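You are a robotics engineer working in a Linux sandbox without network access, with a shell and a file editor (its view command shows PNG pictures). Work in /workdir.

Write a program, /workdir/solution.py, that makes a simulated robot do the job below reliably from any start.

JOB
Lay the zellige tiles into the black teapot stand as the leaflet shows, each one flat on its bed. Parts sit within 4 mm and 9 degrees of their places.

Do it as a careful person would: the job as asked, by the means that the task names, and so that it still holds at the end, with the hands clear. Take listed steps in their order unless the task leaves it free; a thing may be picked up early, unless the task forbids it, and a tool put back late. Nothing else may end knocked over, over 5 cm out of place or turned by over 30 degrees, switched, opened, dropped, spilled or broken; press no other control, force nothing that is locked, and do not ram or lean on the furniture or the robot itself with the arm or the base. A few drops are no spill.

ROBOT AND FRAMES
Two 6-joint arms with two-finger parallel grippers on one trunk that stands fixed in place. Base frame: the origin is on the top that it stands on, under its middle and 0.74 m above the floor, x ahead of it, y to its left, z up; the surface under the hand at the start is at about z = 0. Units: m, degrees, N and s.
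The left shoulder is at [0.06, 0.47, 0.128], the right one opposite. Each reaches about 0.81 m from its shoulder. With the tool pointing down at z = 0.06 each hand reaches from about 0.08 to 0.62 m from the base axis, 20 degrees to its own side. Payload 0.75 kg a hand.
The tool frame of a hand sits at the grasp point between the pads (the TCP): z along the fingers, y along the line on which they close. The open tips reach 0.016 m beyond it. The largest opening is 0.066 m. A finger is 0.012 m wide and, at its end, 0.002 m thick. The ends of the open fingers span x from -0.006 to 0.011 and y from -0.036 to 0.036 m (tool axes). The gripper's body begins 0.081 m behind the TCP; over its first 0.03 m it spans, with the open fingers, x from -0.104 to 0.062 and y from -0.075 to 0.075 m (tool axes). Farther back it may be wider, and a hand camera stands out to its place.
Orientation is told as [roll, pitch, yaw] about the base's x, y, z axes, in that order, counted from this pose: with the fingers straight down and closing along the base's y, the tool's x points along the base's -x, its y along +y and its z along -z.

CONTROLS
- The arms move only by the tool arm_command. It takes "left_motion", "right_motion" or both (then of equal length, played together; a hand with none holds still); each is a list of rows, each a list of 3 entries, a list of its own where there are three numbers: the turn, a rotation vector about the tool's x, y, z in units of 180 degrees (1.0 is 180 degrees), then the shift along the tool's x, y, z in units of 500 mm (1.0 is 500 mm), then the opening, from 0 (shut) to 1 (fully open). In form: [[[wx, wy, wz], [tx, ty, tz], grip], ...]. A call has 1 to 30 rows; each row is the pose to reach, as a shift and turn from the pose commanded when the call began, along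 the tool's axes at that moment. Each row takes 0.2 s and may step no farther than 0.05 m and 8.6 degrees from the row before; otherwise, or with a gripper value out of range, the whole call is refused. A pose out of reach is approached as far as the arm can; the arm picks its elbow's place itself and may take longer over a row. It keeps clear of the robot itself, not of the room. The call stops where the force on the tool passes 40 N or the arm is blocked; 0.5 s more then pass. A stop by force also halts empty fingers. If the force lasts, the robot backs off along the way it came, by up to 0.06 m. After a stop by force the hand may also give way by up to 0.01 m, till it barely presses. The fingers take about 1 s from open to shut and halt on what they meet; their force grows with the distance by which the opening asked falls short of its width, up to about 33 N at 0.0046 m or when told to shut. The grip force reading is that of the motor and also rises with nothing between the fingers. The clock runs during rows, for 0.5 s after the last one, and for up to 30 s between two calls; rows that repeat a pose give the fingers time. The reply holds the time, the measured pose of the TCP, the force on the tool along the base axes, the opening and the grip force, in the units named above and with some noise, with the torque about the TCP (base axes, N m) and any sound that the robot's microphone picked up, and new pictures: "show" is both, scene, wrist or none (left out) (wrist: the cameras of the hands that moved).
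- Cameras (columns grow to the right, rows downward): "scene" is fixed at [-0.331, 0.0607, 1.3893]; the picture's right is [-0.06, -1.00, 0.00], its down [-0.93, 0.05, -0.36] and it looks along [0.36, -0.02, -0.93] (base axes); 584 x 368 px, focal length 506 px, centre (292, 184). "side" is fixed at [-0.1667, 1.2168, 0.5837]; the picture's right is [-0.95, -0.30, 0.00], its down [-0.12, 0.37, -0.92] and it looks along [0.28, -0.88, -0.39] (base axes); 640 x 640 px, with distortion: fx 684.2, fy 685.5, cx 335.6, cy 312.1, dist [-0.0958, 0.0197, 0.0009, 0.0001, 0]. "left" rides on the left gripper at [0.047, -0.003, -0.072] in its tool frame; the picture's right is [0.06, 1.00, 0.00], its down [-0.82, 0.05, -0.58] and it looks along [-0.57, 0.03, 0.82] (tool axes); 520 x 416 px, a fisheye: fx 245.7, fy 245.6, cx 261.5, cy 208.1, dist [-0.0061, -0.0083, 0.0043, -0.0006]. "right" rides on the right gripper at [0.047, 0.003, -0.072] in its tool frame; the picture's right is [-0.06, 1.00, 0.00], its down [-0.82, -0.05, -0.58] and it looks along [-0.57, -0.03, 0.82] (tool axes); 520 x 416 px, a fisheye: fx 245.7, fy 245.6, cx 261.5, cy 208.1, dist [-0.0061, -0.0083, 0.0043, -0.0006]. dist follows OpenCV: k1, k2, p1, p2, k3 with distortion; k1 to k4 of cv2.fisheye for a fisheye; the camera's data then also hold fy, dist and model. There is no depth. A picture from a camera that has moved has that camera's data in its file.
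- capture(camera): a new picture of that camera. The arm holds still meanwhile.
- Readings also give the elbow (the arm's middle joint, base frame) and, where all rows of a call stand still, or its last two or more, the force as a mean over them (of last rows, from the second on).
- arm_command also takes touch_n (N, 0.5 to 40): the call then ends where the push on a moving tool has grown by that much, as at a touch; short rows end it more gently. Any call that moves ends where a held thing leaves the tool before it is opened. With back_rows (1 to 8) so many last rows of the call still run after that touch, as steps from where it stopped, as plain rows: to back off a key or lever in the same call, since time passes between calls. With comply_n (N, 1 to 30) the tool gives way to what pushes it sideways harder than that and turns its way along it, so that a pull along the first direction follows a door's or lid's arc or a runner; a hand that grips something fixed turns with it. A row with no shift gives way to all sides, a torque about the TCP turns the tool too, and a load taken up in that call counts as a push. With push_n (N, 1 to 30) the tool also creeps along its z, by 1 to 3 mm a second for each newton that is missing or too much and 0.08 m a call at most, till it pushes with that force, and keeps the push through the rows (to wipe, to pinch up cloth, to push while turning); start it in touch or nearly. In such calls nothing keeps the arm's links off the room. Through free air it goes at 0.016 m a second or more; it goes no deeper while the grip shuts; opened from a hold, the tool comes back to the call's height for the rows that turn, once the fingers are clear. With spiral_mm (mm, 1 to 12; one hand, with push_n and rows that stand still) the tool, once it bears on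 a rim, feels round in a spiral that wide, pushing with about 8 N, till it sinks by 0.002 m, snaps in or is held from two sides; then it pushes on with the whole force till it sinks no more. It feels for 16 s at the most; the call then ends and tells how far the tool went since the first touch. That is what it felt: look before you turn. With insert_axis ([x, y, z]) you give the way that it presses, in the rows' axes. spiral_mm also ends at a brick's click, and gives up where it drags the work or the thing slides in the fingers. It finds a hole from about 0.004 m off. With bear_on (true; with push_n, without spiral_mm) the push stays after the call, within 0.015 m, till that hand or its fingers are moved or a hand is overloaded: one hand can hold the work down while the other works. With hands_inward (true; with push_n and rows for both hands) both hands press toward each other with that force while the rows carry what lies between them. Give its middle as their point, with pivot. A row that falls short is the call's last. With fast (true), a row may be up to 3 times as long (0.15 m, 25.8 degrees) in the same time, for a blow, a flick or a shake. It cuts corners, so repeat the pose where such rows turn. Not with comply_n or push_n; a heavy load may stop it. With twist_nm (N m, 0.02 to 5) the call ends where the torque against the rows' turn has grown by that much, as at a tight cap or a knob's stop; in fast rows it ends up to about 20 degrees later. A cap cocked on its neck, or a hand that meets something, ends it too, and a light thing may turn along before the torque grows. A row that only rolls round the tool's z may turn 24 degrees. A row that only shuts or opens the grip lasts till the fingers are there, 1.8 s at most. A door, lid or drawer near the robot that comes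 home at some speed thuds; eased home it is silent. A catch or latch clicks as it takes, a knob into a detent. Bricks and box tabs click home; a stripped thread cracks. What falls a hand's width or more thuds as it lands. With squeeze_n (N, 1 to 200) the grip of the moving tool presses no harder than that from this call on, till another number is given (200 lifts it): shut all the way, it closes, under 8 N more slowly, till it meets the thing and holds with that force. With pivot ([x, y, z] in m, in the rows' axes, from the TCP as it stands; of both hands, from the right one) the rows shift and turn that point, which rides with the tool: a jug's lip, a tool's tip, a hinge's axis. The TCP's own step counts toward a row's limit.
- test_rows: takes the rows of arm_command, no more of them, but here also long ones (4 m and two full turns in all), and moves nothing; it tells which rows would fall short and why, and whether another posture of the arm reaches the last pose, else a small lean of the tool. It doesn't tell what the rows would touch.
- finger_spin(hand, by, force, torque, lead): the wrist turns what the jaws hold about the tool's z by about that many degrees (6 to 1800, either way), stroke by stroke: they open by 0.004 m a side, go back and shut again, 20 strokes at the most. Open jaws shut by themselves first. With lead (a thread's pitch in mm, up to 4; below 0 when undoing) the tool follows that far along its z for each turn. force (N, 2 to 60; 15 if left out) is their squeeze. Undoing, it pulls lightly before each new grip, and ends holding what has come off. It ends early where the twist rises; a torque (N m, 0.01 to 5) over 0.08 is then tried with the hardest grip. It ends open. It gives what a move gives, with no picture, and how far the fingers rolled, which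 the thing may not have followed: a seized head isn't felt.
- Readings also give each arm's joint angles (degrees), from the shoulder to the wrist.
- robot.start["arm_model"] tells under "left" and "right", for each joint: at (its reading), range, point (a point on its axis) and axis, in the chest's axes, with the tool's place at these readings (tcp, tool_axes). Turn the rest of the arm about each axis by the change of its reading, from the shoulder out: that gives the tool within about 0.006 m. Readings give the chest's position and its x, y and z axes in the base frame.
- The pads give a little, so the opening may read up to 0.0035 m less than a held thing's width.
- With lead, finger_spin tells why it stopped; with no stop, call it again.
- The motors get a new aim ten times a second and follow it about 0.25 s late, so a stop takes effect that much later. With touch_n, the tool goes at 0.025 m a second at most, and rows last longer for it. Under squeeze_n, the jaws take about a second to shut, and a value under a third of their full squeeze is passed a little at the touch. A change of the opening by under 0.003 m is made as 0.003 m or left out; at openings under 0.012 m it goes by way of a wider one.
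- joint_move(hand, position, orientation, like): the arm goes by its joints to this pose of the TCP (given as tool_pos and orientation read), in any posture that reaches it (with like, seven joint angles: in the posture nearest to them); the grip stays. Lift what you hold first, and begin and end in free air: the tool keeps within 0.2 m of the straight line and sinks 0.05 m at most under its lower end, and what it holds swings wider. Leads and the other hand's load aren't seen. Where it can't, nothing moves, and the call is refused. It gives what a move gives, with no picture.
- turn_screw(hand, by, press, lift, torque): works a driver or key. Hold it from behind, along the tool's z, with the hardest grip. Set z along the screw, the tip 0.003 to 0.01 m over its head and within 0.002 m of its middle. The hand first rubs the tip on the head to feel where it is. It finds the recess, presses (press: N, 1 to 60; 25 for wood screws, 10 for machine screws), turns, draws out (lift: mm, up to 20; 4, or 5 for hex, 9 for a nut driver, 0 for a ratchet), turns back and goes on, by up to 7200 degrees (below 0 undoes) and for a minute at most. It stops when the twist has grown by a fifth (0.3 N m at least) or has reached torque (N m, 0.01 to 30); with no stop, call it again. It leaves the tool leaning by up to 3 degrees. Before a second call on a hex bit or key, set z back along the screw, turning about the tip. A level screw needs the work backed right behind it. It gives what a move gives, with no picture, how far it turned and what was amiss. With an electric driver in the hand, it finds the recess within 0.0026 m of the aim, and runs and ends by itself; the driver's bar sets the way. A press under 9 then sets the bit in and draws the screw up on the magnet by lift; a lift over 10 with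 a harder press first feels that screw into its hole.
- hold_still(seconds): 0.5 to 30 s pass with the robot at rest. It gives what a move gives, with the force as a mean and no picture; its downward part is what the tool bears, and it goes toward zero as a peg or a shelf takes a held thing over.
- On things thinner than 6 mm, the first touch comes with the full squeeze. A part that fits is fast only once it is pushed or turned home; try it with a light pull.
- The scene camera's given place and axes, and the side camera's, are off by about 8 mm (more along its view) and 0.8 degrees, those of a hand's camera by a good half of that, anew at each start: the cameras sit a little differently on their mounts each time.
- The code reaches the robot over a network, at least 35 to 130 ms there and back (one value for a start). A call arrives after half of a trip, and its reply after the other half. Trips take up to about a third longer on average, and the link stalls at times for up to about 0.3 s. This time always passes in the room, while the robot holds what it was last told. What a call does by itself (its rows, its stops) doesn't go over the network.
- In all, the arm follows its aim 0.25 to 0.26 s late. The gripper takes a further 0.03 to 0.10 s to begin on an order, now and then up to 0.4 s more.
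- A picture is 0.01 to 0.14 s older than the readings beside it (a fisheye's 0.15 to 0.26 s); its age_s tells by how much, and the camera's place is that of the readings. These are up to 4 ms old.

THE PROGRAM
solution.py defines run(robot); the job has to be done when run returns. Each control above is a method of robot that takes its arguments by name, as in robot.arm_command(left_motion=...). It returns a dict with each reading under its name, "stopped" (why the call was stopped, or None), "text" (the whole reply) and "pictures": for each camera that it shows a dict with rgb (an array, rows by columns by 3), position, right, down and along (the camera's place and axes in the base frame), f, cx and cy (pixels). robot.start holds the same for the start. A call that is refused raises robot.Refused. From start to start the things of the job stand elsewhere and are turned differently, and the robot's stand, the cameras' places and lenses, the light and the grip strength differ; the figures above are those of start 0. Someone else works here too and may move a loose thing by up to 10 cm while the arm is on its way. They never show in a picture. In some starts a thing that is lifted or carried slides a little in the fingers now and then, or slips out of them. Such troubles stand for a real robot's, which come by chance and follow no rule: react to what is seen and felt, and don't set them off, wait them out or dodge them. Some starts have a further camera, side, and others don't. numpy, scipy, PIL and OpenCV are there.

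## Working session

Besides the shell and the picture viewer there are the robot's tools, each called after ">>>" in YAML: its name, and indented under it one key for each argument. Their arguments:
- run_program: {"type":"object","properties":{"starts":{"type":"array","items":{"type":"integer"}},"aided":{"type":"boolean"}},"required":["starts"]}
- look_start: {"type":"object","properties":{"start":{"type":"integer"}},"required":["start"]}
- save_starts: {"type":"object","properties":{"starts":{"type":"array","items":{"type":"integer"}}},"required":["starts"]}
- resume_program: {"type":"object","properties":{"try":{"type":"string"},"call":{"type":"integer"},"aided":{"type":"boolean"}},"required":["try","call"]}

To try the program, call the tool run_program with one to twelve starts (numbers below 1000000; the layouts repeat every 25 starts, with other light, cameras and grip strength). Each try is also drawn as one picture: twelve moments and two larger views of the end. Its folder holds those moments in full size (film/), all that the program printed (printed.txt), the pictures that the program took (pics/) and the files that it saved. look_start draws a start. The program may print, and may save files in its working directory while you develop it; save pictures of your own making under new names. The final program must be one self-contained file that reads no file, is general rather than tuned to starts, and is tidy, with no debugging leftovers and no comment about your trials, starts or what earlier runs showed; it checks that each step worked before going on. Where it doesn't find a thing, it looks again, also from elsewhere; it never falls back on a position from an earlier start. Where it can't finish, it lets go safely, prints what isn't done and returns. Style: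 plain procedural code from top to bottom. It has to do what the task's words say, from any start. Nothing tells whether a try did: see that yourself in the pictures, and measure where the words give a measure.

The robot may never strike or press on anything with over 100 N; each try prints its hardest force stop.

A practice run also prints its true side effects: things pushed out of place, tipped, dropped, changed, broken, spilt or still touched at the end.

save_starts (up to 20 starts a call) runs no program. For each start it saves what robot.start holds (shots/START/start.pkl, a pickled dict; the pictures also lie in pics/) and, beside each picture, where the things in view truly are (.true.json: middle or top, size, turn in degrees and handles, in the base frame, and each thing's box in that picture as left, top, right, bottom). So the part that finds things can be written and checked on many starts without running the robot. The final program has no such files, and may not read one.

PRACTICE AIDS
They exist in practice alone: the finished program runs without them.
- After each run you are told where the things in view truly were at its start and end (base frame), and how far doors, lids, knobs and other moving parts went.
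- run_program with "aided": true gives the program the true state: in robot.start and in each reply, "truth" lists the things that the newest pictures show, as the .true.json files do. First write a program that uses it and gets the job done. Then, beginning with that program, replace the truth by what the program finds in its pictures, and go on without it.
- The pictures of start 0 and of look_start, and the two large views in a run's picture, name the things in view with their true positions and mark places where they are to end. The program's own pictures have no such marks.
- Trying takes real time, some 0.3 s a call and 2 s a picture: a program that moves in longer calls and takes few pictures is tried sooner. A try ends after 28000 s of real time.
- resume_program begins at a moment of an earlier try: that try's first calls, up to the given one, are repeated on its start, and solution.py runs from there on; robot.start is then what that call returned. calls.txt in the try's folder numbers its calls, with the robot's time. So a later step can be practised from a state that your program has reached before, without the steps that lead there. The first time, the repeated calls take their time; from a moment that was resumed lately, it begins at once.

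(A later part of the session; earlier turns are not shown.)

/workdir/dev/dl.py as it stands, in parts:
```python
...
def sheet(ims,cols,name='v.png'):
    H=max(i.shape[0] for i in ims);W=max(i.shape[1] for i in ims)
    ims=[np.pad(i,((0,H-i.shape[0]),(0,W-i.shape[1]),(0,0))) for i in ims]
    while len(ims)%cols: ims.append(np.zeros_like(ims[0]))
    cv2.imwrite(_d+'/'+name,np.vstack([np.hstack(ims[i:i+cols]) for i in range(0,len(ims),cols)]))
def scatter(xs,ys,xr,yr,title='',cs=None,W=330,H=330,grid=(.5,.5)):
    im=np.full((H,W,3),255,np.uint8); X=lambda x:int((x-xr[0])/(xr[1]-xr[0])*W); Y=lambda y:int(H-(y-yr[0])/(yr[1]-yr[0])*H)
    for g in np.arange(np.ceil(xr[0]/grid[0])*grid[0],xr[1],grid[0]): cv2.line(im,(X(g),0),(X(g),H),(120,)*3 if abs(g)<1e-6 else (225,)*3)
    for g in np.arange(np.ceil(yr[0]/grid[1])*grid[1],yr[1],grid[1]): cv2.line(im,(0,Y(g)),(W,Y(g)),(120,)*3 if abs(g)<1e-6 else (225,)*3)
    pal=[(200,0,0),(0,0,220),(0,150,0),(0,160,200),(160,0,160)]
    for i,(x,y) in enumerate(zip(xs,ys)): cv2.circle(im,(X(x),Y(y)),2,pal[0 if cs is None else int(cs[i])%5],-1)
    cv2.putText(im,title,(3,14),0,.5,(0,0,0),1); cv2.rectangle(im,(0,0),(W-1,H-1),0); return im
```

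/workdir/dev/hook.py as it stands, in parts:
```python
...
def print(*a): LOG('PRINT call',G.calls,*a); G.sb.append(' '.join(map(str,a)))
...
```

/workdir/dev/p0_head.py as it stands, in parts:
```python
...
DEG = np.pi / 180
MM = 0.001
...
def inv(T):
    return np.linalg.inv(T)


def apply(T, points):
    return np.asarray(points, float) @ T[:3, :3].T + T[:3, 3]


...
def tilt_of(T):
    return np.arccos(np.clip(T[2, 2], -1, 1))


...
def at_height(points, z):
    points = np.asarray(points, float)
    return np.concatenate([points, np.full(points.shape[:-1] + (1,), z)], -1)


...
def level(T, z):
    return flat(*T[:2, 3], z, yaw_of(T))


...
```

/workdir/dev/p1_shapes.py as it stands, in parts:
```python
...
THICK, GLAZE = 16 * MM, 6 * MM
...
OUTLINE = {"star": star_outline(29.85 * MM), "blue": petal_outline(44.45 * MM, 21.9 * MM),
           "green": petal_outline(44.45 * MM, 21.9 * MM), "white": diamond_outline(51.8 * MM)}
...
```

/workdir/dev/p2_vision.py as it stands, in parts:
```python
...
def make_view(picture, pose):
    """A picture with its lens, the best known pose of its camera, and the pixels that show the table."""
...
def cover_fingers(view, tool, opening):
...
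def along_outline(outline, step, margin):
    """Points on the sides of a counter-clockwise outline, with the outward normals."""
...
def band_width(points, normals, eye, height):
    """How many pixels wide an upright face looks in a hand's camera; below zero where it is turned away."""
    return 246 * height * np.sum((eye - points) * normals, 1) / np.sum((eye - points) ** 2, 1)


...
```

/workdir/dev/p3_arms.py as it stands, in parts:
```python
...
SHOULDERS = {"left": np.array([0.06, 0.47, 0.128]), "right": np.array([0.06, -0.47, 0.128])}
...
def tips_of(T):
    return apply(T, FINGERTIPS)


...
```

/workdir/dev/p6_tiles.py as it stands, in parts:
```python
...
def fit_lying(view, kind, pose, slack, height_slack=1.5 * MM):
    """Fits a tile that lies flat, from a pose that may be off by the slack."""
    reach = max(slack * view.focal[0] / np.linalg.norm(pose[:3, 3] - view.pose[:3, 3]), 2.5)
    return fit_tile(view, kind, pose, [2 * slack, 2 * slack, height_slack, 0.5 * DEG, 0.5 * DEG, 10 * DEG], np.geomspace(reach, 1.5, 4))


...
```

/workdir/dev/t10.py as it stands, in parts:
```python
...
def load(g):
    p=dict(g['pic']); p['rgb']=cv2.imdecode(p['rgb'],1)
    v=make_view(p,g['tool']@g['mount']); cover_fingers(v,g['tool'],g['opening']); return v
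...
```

```bash
cd /workdir/runs; sed -n 428,456p 029_start104/log.txt | cut -c1-200; sed -n 470,500p 029_start110/log.txt | cut -c1-200; cd ../dev; cat vw.py | head -40; python vw.py 029_start104:123,124,126 029_start103:75,76
```

```text
    settle z 24.7 True 2 [-0.6 -0.3  0.7 -0.2 -0.  -0.1] F [-0.7, -15.8, -0.9]
  pic 119 call 570 t=856 left tips [  61.9 -128.7   24.1] open 34.6
    settle z 20.8 True 0 [-0.9 -0.9 -3.3 -0.2 -0.   0.2] F [0.4, -14.5, -0.8]
    settle z 10.8 True 3 [-0.5 -0.8  0.2  0.4 -0.2 -0.4] F [0.3, 13.2, -0.4]
 take True [-0.7 -0.   0.2  0.   0.3 -0. ] 18.2
  pic 120 call 578 t=870 left tips [353.1 100.8  63.3] open 18.2
   held d [-0.7  0.3  0.1 -0.1  0.  -0.5] 0.75 n6 tile [353.9 100.8  68.7]
   stand d [-0.2  1.   1.2 -0.2  0.2  0.4] 0.64 285
    settle z 50.6 True 1 [-1.   0.2 -2.5  0.6  0.  -0.7] F [0.9, -0.9, 1.8]
    settle z 41.3 True 1 [ 0.4 -1.   1.4 -0.5 -0.8 -0. ] F [-1.6, 1.9, 1.0]
  pic 121 call 581 t=874 left tips [349.1 103.2  39.8] open 18.2
   held d [-0.  -0.1  0.  -0.   0.  -0. ] 0.76 n6 tile [350.1 103.1  45.2]
   stand d [ 0.1 -0.   0.1 -0.2 -0.  -0.2] 0.61 240
    settle z 41.1 True 2 [ 0.9 -0.4 -0.4  0.3  0.1  0.1] F [4.5, -6.0, -1.0]
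  pic 122 call 584 t=878 left tips [340.6 102.7  41.6] open 18.2
   held d [ 0.  -0.1 -0.  -0.1 -0.  -0.2] 0.70 n6 tile [341.4 102.5  47. ]
   stand d [ 0.3 -0.2  0.2  0.   0.2  0.4] 0.59 293
    settle z 40.5 True 2 [ 0.2 -0.4 -0.5 -0.6 -0.1  0.2] F [-4.5, 6.0, -0.4]
    settle z 37.0 False 3 [ 0.1  0.3 -3.4  0.1 -0.   0. ] F [3.7, -7.4, 0.1]
    settle z 41.1 True 0 [ 0.1  0.3  0.8  0.1 -0.   0. ] F [3.7, -7.4, 0.1]
  pic 123 call 590 t=886 left tips [341.9 102.3  40.4] open 18.2
   held d [-0.1  0.1  0.   0.1  0.2  0.2] 0.77 n6 tile [342.8 102.2  45.8]
   stand d [ 0.  -0.3  0.   0.3 -0.   0.2] 0.61 278
    settle z 40.5 True 3 [-0.3  0.2  0.   0.9 -0.6  0.1] F [3.3, -3.7, 0.6]
    settle z 37.0 False 3 [-0.4  2.7 -1.   1.1 -0.7  0.1] F [3.6, -4.6, 6.8]
  pic 124 call 600 t=899 left tips [334.9 105.7  58.6] open 65.3
   stand d [-0.7  0.3 -0.3 -0.1 -0.5 -0.8] 0.62 310
 SEATED 1 False white 0 [ 0.6  1.4 -0.2 -0.  -0.  -0.5] 0.50 33 d(-4.5,3.0,0d,z25,t0)
PRINT call 600 Setback: the white tile does not seem to be seated.
   stand d [ 0.1 -0.   0.2 -0.  -0.1  0. ] 0.81 364
    settle z 39.4 True 0 [-0.6  0.3 -1.2 -0.2 -0.1 -0.3] F [-2.2, 4.8, -1.0]
    settle z 34.6 True 2 [-0.2  1.2  0.4  0.8  0.5 -0. ] F [1.8, -1.6, 1.4]
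  pic 127 call 632 t=956 left tips [249.9 179.5  60.1] open 65.3
   stand d [-0.  -0.1 -0.2 -0.1 -0.   0.1] 0.78 624
 SEATED 1 True white 45 [-0.9 -0.8  0.1  0.1  0.  -0.5] 0.98 87 d(-1.3,-1.8,-2d,z25,t0)
PLAN white left cost 7.8 [ 88.7 332.7  16.1] yaw 5 w 20 pitch 0 lean 0 direct True room -1
  NOTE call 633 left hand would fall short row 11 (row 11: the arm would meet the robot's body; short by 0.014 m and 4.0 degrees; no clear posture reaches the last pose from here)
  NOTE call 634 left hand would fall short row 12 (row 12: the arm would meet the robot's body; short by 0.015 m and 5.0 degrees; no clear posture reaches the last pose from here)
  NOTE call 635 left hand would fall short row 13 (row 13: the arm would meet the robot's body; short by 0.014 m and 3.0 degrees; no clear posture reaches the last pose from here)
  NOTE call 636 left hand would fall short row 18 (row 18: the arm would meet the robot's body; short by 0.014 m and 0.0 degrees; no clear posture reaches the last pose from here)
  NOTE call 637 left hand would fall short row 21 (row 21: the arm would meet the robot's body; short by 0.014 m and 0.0 degrees; no clear posture reaches the last pose from here)
PRINT call 637 Setback: the left arm has no clear way.
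RECOVER left opening 0.0653
  pic 128 call 644 t=965 left tips [225.2 127.2 129.6] open 42.5
   look_at_stand [225.3 127.7   0.    0.    0.   21.3] 0.76 799
  pic 129 call 647 t=970 left tips [225.6 127.3 129. ] open 66.1
   look_at_stand [225.3 127.7   0.    0.    0.   21.3] 0.72 804
  pic 130 call 650 t=974 left tips [225.7 127.1 129.2] open 66.1
   look_at_stand [225.3 127.7   0.    0.    0.   21.3] 0.76 849
  pic 131 call 653 t=979 left tips [224.9 127.1 128.5] open 66.1
   look_at_stand [225.3 127.7   0.    0.    0.   21.3] 0.75 809
 SEATED 3 True star 0 [ 0.1 -0.3  1.1 -1.7 -0.1 -1. ] 0.89 289 s(0.9,-0.4,-2d,z25,t0)
 SEATED 3 True blue 292 [ 0.5 -0.5  1.  -1.   0.5  0.4] 0.85 162 p(0.8,-1.0,-1d,z25,t0)
 SEATED 3 True blue 202 [-0.1 -0.2  2.2  0.   1.8  0.4] 0.83 157 p(0.1,-0.3,-1d,z25,t0)
 SEATED 3 False blue 22 [-1.6 -1.   3.1 -0.3 -0.5  1. ] 0.91 165 
 SEATED 3 True blue 112 [ 0.4 -0.1  0.2  1.   0.1  0.3] 0.88 157 p(0.8,-1.0,-0d,z25,t0)
 SEATED 3 True green 247 [ 0.2  0.3  0.3 -0.3  0.4  1.4] 0.99 173 
 SEATED 3 True green 337 [-0.1 -0.1  1.3 -3.7  0.1 -0. ] 0.97 171 p(0.7,-1.6,-0d,z25,t0)
 SEATED 3 True green 68 [-0.4  1.2  1.4  0.8 -0.1  0.4] 0.90 144 p(-0.3,0.4,-0d,z25,t0)
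 SEATED 3 True green 158 [-0.2 -0.3  0.4 -0.4  0.6  0.9] 0.78 136 p(-0.3,-1.6,-0d,z25,t0)
"""vw.py run:idx[,idx..] ...  [-c crop] shows pictures with the last fits drawn"""
from dl import *
args=[a for a in sys.argv[1:] if a[0]!='-']; crop='-c' in sys.argv; raw='-r' in sys.argv
ims=[]
for a in args:
    r,ii=a.split(':'); d=glob.glob(f'../runs/{r}')[0]; P=pickle.load(open(d+'/pics.pkl','rb'))
    for i in map(int,ii.split(',')):
        g=P[i]; p=dict(g['pic']); p['rgb']=cv2.imdecode(p['rgb'],1)
        v=make_view(p,g['tool']@g['mount']); cover_fingers(v,g['tool'],g['opening'])
        sc=3 if crop else 1.2
        im=draw(v,[],sc)
        for k,(o,e) in enumerate([] if raw else g['fits'][-2:]): draw(v,e,sc,im,[(0,0,255),(255,0,255)][k])
        if crop: im=im[90*3:290*3,160*3:360*3].copy()
        cv2.putText(im,f"{r} {i%len(P)} "+' '.join(f'{o[1]:.2f}/{o[2]:.0f}' for o,e in g['fits'][-3:]),(3,20),0,.55,(0,255,255),1)
        ims.append(im)
sheet(ims,min(len(ims),2 if len(ims)<=4 else 3))
```

View /workdir/dev/v.png

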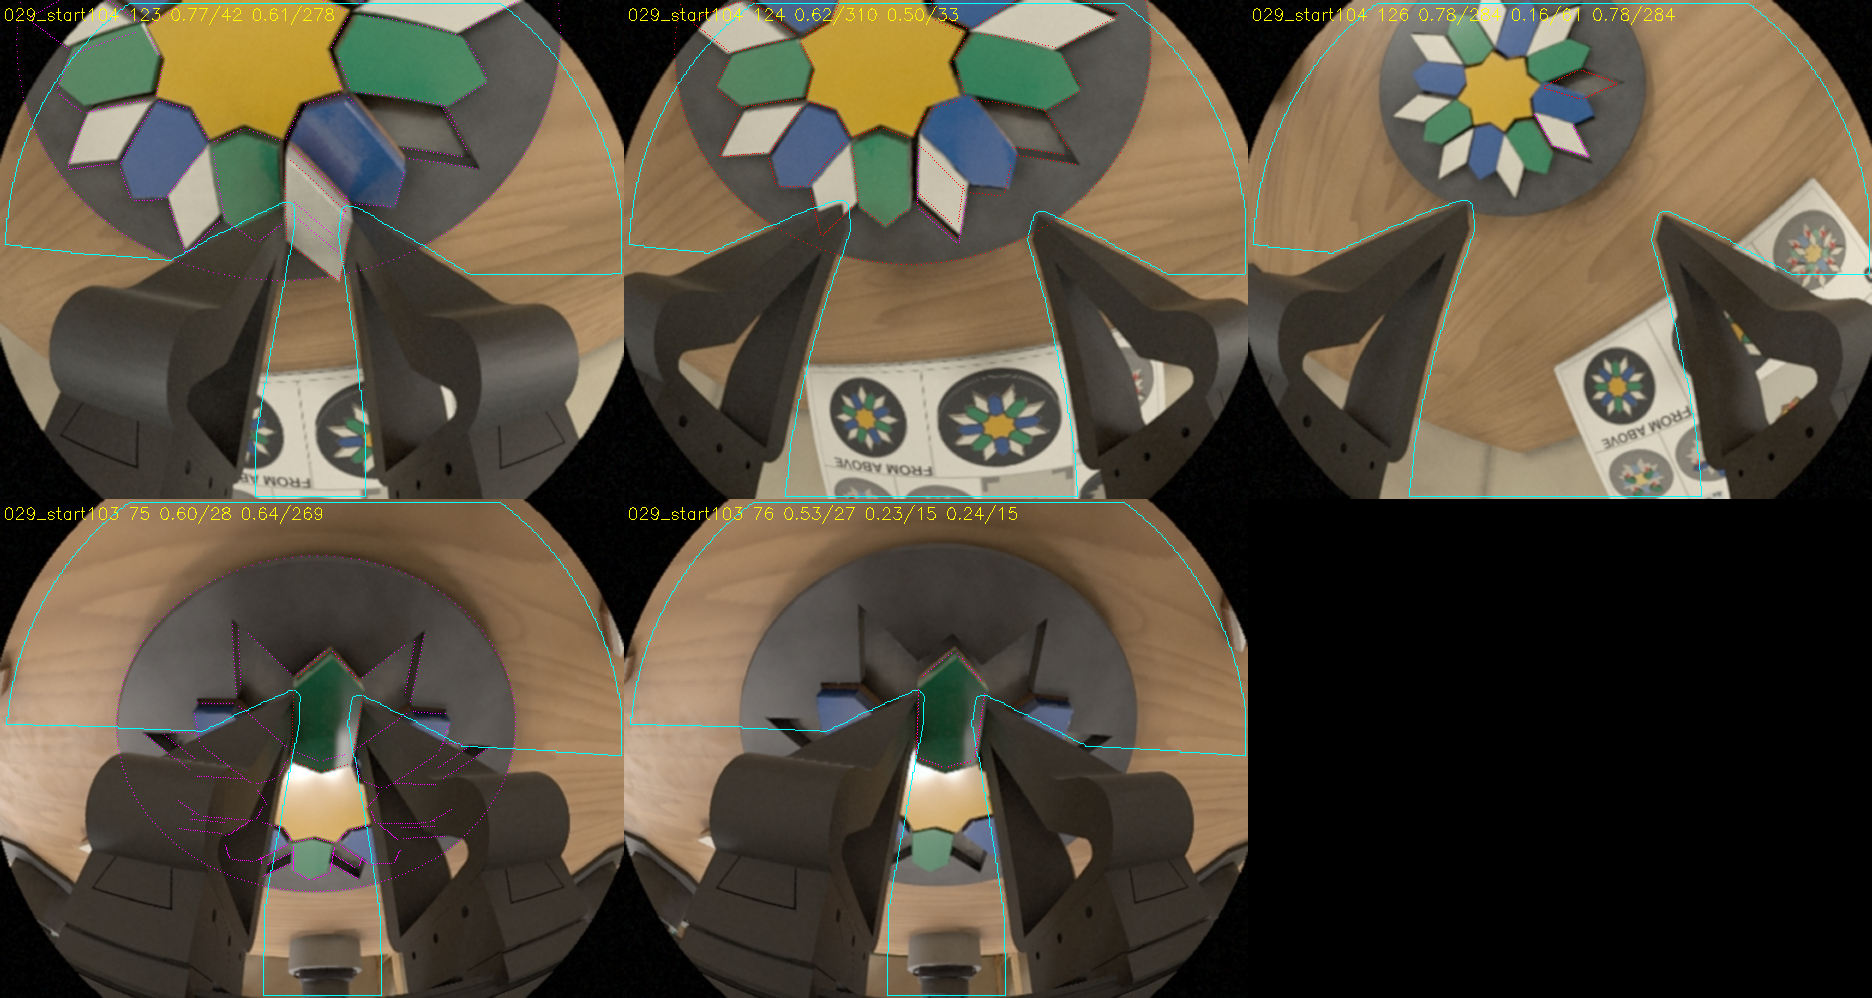

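```bash
cd /workdir/dev; grep -n "SEATED" ../runs/029_start104/log.txt | cut -c1-150 | head -20; grep -n "PLAN" ../runs/029_start104/log.txt | tail -1; python vw.py -c 029_start104:120,121,122,123,124
```

```text
53: SEATED 1 True star 0 [-1.3  0.2 -0.9  0.  -0.   0.3] 0.90 120 s(-1.0,0.0,0d,z25,t0)
78: SEATED 1 True blue 292 [-0.1  0.6  0.1  0.   0.  -0. ] 0.98 67 p(0.6,0.7,0d,z25,t0)
103: SEATED 1 True blue 112 [ 1.  -0.2 -0.4  0.1 -0.1  0.3] 0.92 62 p(1.2,-0.6,1d,z25,t0)
128: SEATED 1 True blue 202 [ 0.7  1.1 -0.2  0.3 -0.1  0.8] 0.91 61 
167: SEATED 1 True blue 22 [-0.3  0.9  0.1  0.1  0.  -0.3] 0.96 67 p(0.6,0.7,-0d,z25,t0)
192: SEATED 1 True green 158 [ 1.  -1.2 -0.3  0.1  0.  -0.3] 0.91 62 p(0.6,-0.7,-0d,z25,t0)
217: SEATED 1 True green 337 [ 0.8 -0.1  0.1 -0.  -0.1 -0.3] 0.88 67 
245: SEATED 1 True green 247 [ 0.8  0.1  0.2 -0.1  0.1  0.4] 0.97 60 p(0.2,0.2,1d,z25,t0)
281: SEATED 1 True green 68 [ 0.4  0.2  0.4 -0.1  0.1 -0.1] 0.92 62 p(0.2,0.2,1d,z25,t0)
305: SEATED 1 True white 135 [ 0.9 -0.4 -0.4  0.1 -0.4  1.3] 0.86 68 d(0.2,-0.7,1d,z25,t0)
329: SEATED 1 True white 270 [-0.2  0.4 -0.4  0.1 -0.4 -2. ] 0.96 63 d(-0.5,1.0,-1d,z25,t0)
353: SEATED 1 True white 90 [-1.2 -1.1 -0.2 -0.1 -0.2 -1. ] 0.96 85 d(-2.5,-1.0,-1d,z25,t0)
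377: SEATED 1 True white 315 [-1.9  0.7 -0.3 -0.1  0.  -2.1] 0.97 64 d(-1.2,0.7,-2d,z25,t0)
401: SEATED 1 True white 225 [ 2.6  0.5 -0.4  0.1 -0.3  0. ] 0.95 63 d(2.3,0.0,0d,z25,t0)
425: SEATED 1 True white 180 [ 0.6 -0.4 -0.5 -0.1 -0.3  3.2] 0.85 70 d(0.5,0.0,3d,z25,t0)
455: SEATED 1 False white 0 [ 0.6  1.4 -0.2 -0.  -0.  -0.5] 0.50 33 d(-4.5,3.0,0d,z25,t0)
468: SEATED 6 False white 0 [-4.2  3.6 -0.5 -2.   0.3  0.1] 0.78 284 d(-4.5,3.0,0d,z25,t0)
469: SEATED 6 False white 45 [-2.6 -0.4 -1.  -0.2  1.4  0.5] 0.16 61 
426:PLAN white left cost 3.5 [  58.  -133.7   16. ] yaw 94 w 20 pitch 10 lean 0 direct True room 54
```

View /workdir/dev/v.png

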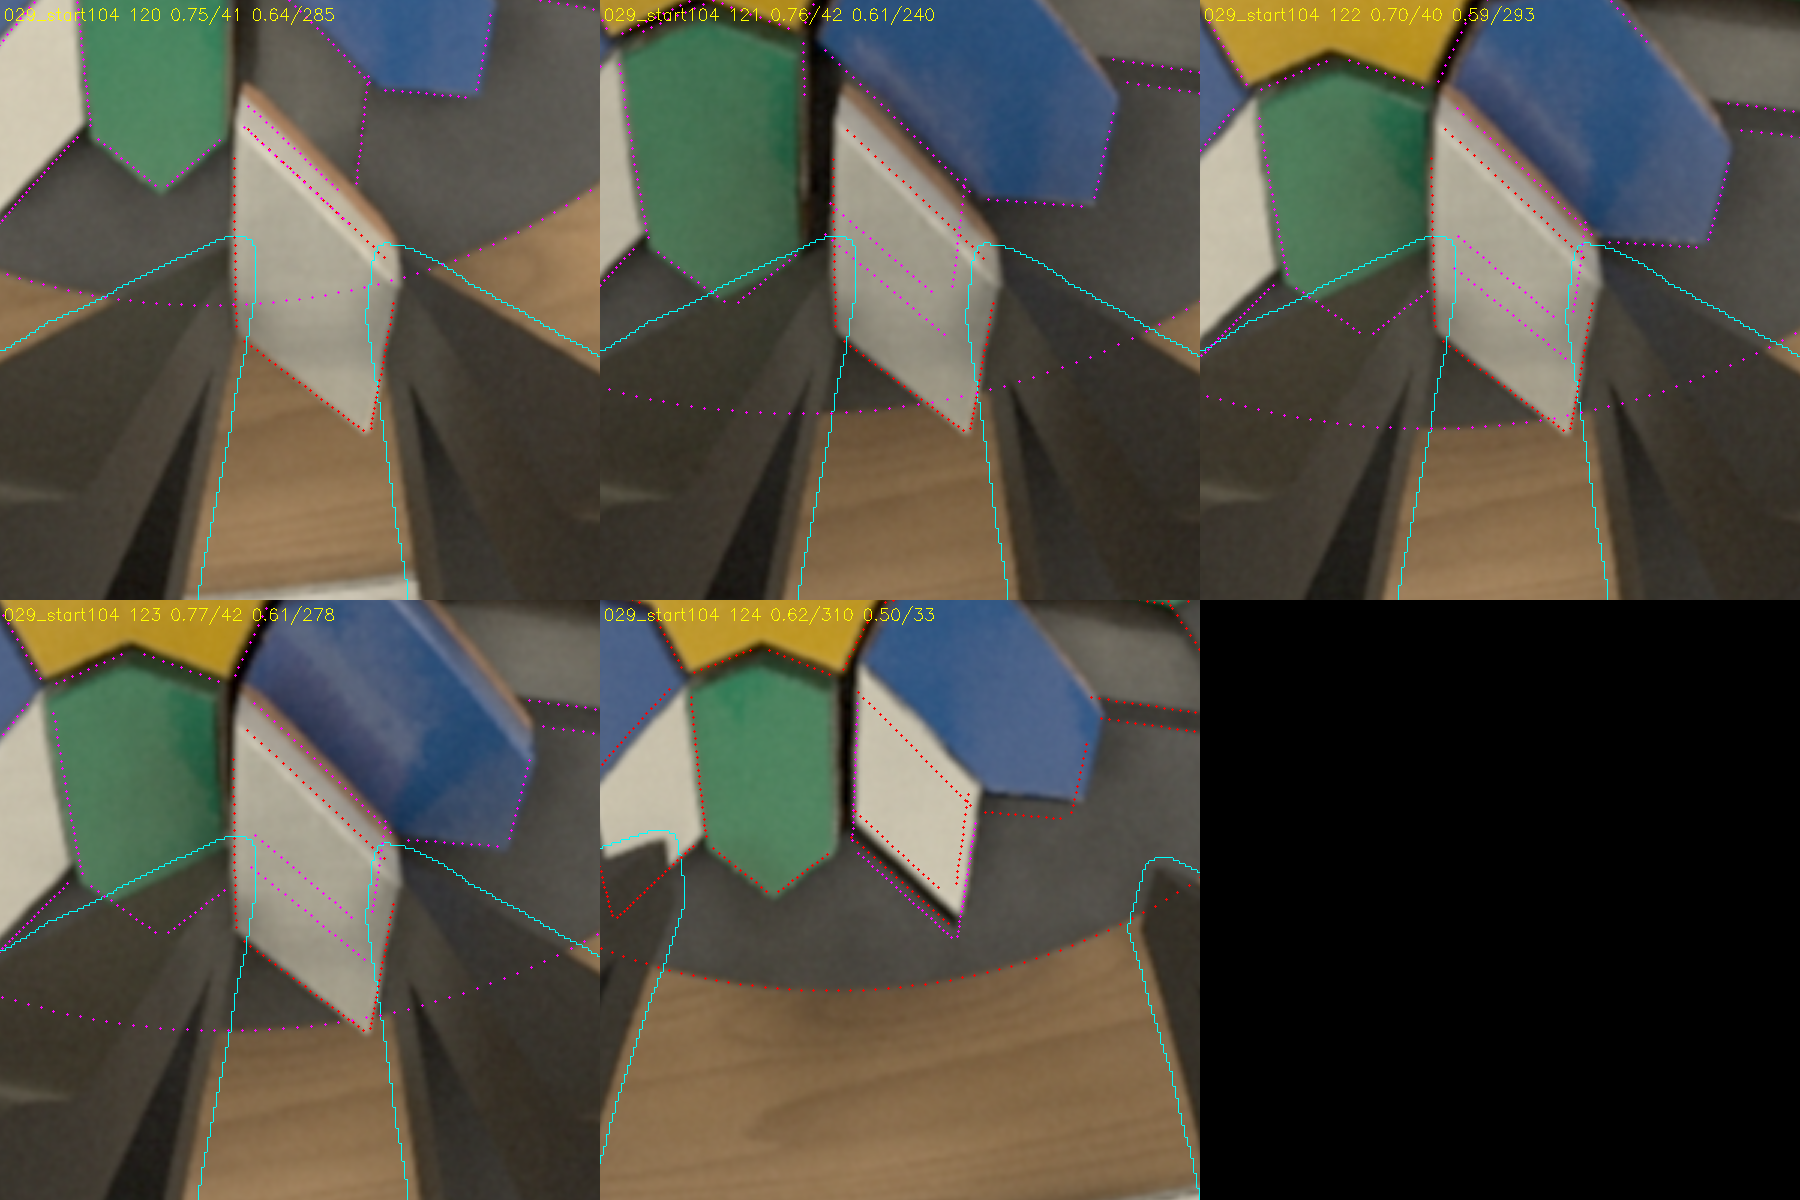

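```bash
cd /workdir/dev; cat dl.py; cat > t27.py <<'EOF'
from dl import *
P=pickle.load(open('../runs/029_start104/pics.pkl','rb'))
for i in range(118,125):
    g=P[i]; cam=g['tool']@g['mount']
    tr=[t for t in g['truth'] if 'diam' in t['name']]
    print(i,'tips',tips_of(g['tool'])*1000)
    if g['load']:
        pose=g['fits'][0][0][0]
        eye=apply(inv(pose),cam[:3,3]); pts,n=along_outline(OUTLINE['white'],10*MM,5*MM)
        print('  pose',pose[:3,3]*1000,'tilt',tilt_of(pose)/DEG,'eye',eye*1000,'band',band_width(at_height(pts,0),n,eye,GLAZE).round(1))
        c=apply(pose,(0,0,-THICK/2)); t=min(tr,key=lambda t:np.linalg.norm(t['centre']-c)); st=[t for t in g['truth'] if 'stand' in t['name']]
        S=g['fits'][-1][0][0]
        print('  truth',t['centre'],t['tilt'],t['yaw'],'rel true',(np.array(t['centre'])-st[0]['centre']+[0,0,.013])*1000,'rel est',(c-S[:3,3])*1000, 'stand tilt',tilt_of(S)/DEG, 'rel tilt',tilt_of(inv(S)@pose)/DEG)
EOF
python t27.py
```

```text
import pickle, json, time, sys, os
_d=os.path.dirname(os.path.abspath(__file__))
import glob
for _f in sorted(glob.glob(_d+'/p[0-9]_*.py')): exec(compile(open(_f).read(),_f,'exec'))
np.set_printoptions(precision=2,suppress=True,linewidth=200)
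import kin
def draw(view,edges_world,sc=2,im=None,col=(0,0,255),gam=.7):
    if im is None:
        im=cv2.resize(view.rgb[:,:,::-1],None,fx=sc,fy=sc,interpolation=cv2.INTER_CUBIC); im=(255*(np.clip(im,0,255)/255.)**gam).astype(np.uint8)
        m=cv2.resize(view.clear,None,fx=sc,fy=sc,interpolation=cv2.INTER_NEAREST)
        cs,_=cv2.findContours(m,cv2.RETR_LIST,cv2.CHAIN_APPROX_NONE); cv2.drawContours(im,cs,-1,(255,255,0),1)
    if len(edges_world):
        for u in project(view,edges_world[:,:3]):
            cv2.circle(im,tuple(int(round(v)) for v in (u+.5)*sc-.5),1 if sc>2 else 0,col,-1)
    return im
def sheet(ims,cols,name='v.png'):
    H=max(i.shape[0] for i in ims);W=max(i.shape[1] for i in ims)
    ims=[np.pad(i,((0,H-i.shape[0]),(0,W-i.shape[1]),(0,0))) for i in ims]
    while len(ims)%cols: ims.append(np.zeros_like(ims[0]))
    cv2.imwrite(_d+'/'+name,np.vstack([np.hstack(ims[i:i+cols]) for i in range(0,len(ims),cols)]))
def scatter(xs,ys,xr,yr,title='',cs=None,W=330,H=330,grid=(.5,.5)):
    im=np.full((H,W,3),255,np.uint8); X=lambda x:int((x-xr[0])/(xr[1]-xr[0])*W); Y=lambda y:int(H-(y-yr[0])/(yr[1]-yr[0])*H)
    for g in np.arange(np.ceil(xr[0]/grid[0])*grid[0],xr[1],grid[0]): cv2.line(im,(X(g),0),(X(g),H),(120,)*3 if abs(g)<1e-6 else (225,)*3)
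    for g in np.arange(np.ceil(yr[0]/grid[1])*grid[1],yr[1],grid[1]): cv2.line(im,(0,Y(g)),(W,Y(g)),(120,)*3 if abs(g)<1e-6 else (225,)*3)
    pal=[(200,0,0),(0,0,220),(0,150,0),(0,160,200),(160,0,160)]
    for i,(x,y) in enumerate(zip(xs,ys)): cv2.circle(im,(X(x),Y(y)),2,pal[0 if cs is None else int(cs[i])%5],-1)
    cv2.putText(im,title,(3,14),0,.5,(0,0,0),1); cv2.rectangle(im,(0,0),(W-1,H-1),0); return im
118 tips [  54.66 -133.41   47.19]
119 tips [  61.92 -128.68   24.1 ]
120 tips [353.12 100.82  63.27]
  pose [353.94 100.82  68.67] tilt 0.5962660124104934 eye [ 59.58 -20.95  69.41] band [-1.4 -1.2 -1.1 -7.8 -7.1 -6.5 -1.7 -1.9 -2.2  6.   6.6  7.2]
  truth [0.351, 0.101, 0.063] 1 178.0 rel true [66.  1. 63.] rel est [70.14 -0.84 59.43] stand tilt 0.28037134004357256 rel tilt 0.5689761853491215
121 tips [349.13 103.23  39.84]
  pose [350.06 103.06  45.22] tilt 1.1234318514338433 eye [ 59.57 -21.06  69.4 ] band [-1.4 -1.3 -1.1 -7.8 -7.1 -6.5 -1.7 -1.9 -2.2  6.   6.6  7.2]
  truth [0.347, 0.103, 0.04] 1 179.0 rel true [62.  3. 40.] rel est [66.01  1.55 35.86] stand tilt 0.4338850271437116 rel tilt 1.1579207987476146
122 tips [340.65 102.67  41.56]
  pose [341.4  102.52  46.96] tilt 0.6951180861728448 eye [ 59.32 -21.4   69.45] band [-1.5 -1.3 -1.2 -7.9 -7.2 -6.5 -1.6 -1.8 -2.1  6.   6.6  7.2]
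  truth [0.339, 0.103, 0.041] 1 178.0 rel true [54.  3. 41.] rel est [57.21  1.11 37.42] stand tilt 0.5026551811007905 rel tilt 0.4300672220958959
123 tips [341.9  102.3   40.43]
  pose [342.84 102.22  45.82] tilt 0.7799712871602866 eye [ 59.77 -21.08  69.28] band [-1.4 -1.3 -1.1 -7.8 -7.2 -6.5 -1.7 -1.9 -2.2  6.   6.6  7.2]
  truth [0.34, 0.102, 0.04] 0 178.0 rel true [55.  2. 40.] rel est [58.55  1.12 36.27] stand tilt 0.354653348469842 rel tilt 0.44285003744785223
124 tips [334.89 105.73  58.57]
```

```bash
cd /workdir/dev; cat > t28.py <<'EOF'
from dl import *
import re
rows=[]
for d in sorted(sum((glob.glob('../runs/'+p) for p in sys.argv[1:]),[])):
    P=pickle.load(open(d+'/pics.pkl','rb'))
    for i,g in enumerate(P):
        if not g['load'] or not g['truth'] or len(g['fits'])!=2 or P[i-1]['load']: continue
        kind=g['load'][0]; nm={'star':'star','white':'diam'}.get(kind,'peta')
        st=[t for t in g['truth'] if 'stand' in t['name']]
        tr=[t for t in g['truth'] if nm in t['name'] and t['centre'][2]>.04]
        if not st or not tr: continue
        E=[]
        for h in P[i:i+3]:
            if not h['load'] or len(h['fits'])!=2: continue
            st=[t for t in h['truth'] if 'stand' in t['name']]; tr=[t for t in h['truth'] if nm in t['name'] and t['centre'][2]>.03]
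            if not st or not tr: continue
            c=apply(h['fits'][0][0][0],(0,0,-THICK/2)); S=h['fits'][1][0][0]
            t=min(tr,key=lambda t:np.linalg.norm(t['centre']-c))
            Sl=level(S,S[2,3]); e=(np.array(t['centre'])-st[0]['centre']+[0,0,.013])-Sl[:3,:3]@apply(inv(S),c)
            E.append(e@level(h['tool'],0)[:3,:3])
        if not E: continue
        e=np.mean(E,0)*1000; pk=P[i-1]; tp=tips_of(pk['tool']); reach=np.linalg.norm(tp[:2]-SHOULDERS[pk['arm']][:2])
        # free-height fit in the last picture before the grip
        p=dict(pk['pic']); p['rgb']=cv2.imdecode(p['rgb'],1); v=make_view(p,pk['tool']@pk['mount']); cover_fingers(v,pk['tool'],pk['opening'])
        used=pk['fits'][-1][0][0]
        fr=fit_lying(v,kind,used,2.5*MM,6*MM)
        rows.append((d[8:],i,kind,reach,*e,used[2,3]*1000-16,fr.pose[2,3]*1000-16,fr.share,g['fits'][0][0][1]))
pickle.dump(rows,open('t28.pkl','wb'))
for k in OUTLINE:
    A=np.array([r[3:] for r in rows if r[2]==k]); print(k,len(A),'mean',A[:,1:6].mean(0),'sd',A[:,1:6].std(0),'corr z~free-used',np.corrcoef(A[:,3],A[:,5]-A[:,4])[0,1].round(2))
for r in rows:
    if abs(r[6])>1.9 or np.hypot(r[4],r[5])>2.2: print(r[0],r[1],r[2],np.array(r[3:]))
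A=np.array([r[3:] for r in rows]); cs=[list(OUTLINE).index(r[2]) for r in rows]
sheet([scatter(A[:,0],A[:,3],(0.1,.7),(-5,5),'zerr vs reach',cs,450,450,(.1,1)),scatter(A[:,5]-A[:,4],A[:,3],(-5,5),(-5,5),'zerr vs free-used',cs,450,450,(1,1)),scatter(A[:,0],A[:,5],(.1,.7),(-5,5),'free vs reach',cs,450,450,(.1,1)),scatter(A[:,1],A[:,3],(-5,5),(-5,5),'zerr vs xerr',cs,450,450,(1,1))],4)
EOF
python t28.py '029_*' '020_*'
```

```text
star 23 mean [0.04 0.07 0.35 0.54 0.55] sd [0.53 0.34 0.59 1.36 1.36] corr z~free-used -0.16
blue 69 mean [-0.17  0.14  0.06  0.42  0.36] sd [0.49 0.59 0.49 0.97 1.15] corr z~free-used -0.01
green 70 mean [ 0.03 -0.1   0.5  -0.17 -0.25] sd [0.59 0.67 0.58 0.99 1.16] corr z~free-used -0.0
white 176 mean [ 0.3   0.09  0.32 -0.54 -0.7 ] sd [0.79 0.73 0.84 0.94 1.4 ] corr z~free-used 0.14
020_start1 77 white [ 0.28  0.83  2.07  0.3  -0.86 -1.69  0.86  0.92]
020_start11 95 white [ 0.37 -0.79 -0.96 -2.46 -1.54 -3.17  0.91  0.77]
020_start14 125 white [ 0.38  3.12 -1.19 -0.75 -0.31 -0.66  0.88  0.75]
020_start16 117 white [0.58 2.57 0.65 2.63 1.09 2.6  0.9  0.62]
020_start6 27 star [ 0.29  1.52 -0.43  2.19  0.94  0.92  0.87  0.73]
020_start6 120 white [ 0.61  0.16 -0.08 -2.35  1.46  2.44  0.95  0.68]
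020_start8 79 green [ 0.17  3.45 -2.72  3.27 -1.02 -1.3   1.    0.7 ]
029_start104 96 white [ 0.33 -0.89 -0.65 -2.02  0.29  0.54  0.98  0.78]
029_start104 120 white [ 0.6   4.09 -0.42  3.5   0.31  0.67  0.66  0.75]
029_start106 124 white [ 0.55  1.98  0.28  3.23  0.18 -2.05  0.85  0.56]
029_start106 132 white [0.55 0.15 0.31 2.09 1.17 2.31 0.96 0.79]
029_start108 115 white [ 0.15 -0.09 -0.46  2.04 -1.11 -2.05  0.96  0.86]
029_start109 128 white [ 0.6   3.64  0.96 -0.81 -0.74 -2.88  0.84  0.56]
029_start111 83 white [ 0.36  1.26 -0.43  2.36  0.72 -0.82  0.93  0.79]
```

View /workdir/dev/v.png

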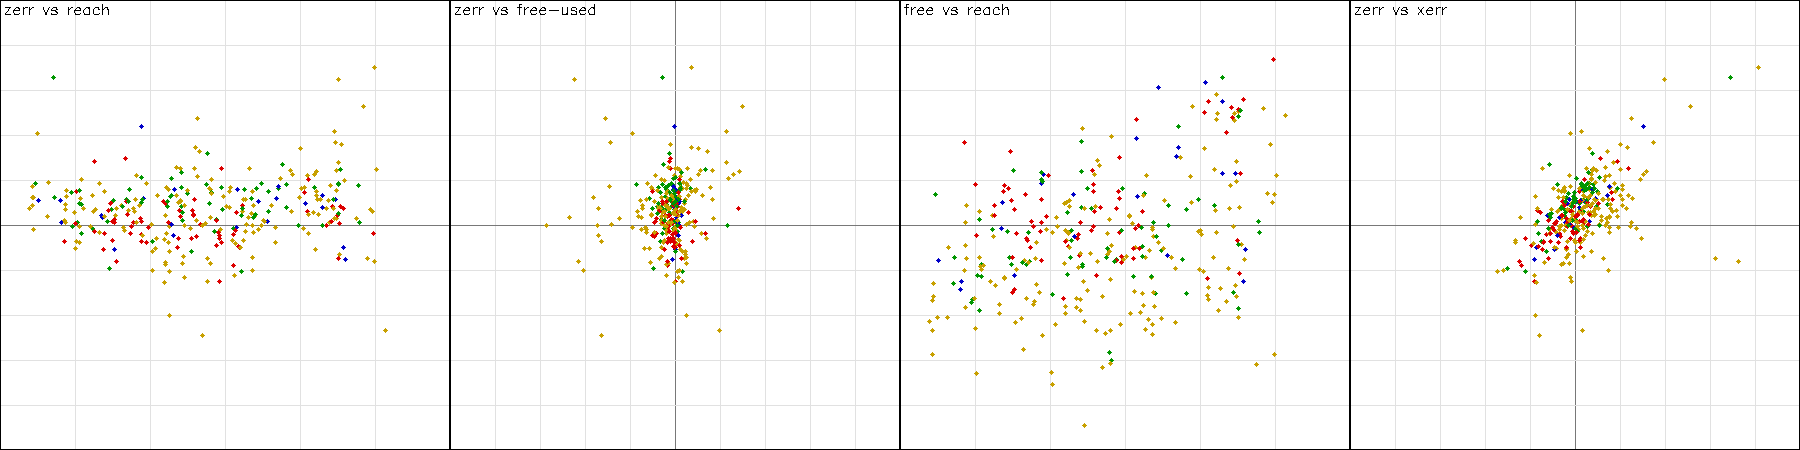

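```bash
cd /workdir/dev; python vw.py -c 029_start104:119 029_start109:127,128 029_start106:123,124 020_start14:125
```

```text
(no output)
```

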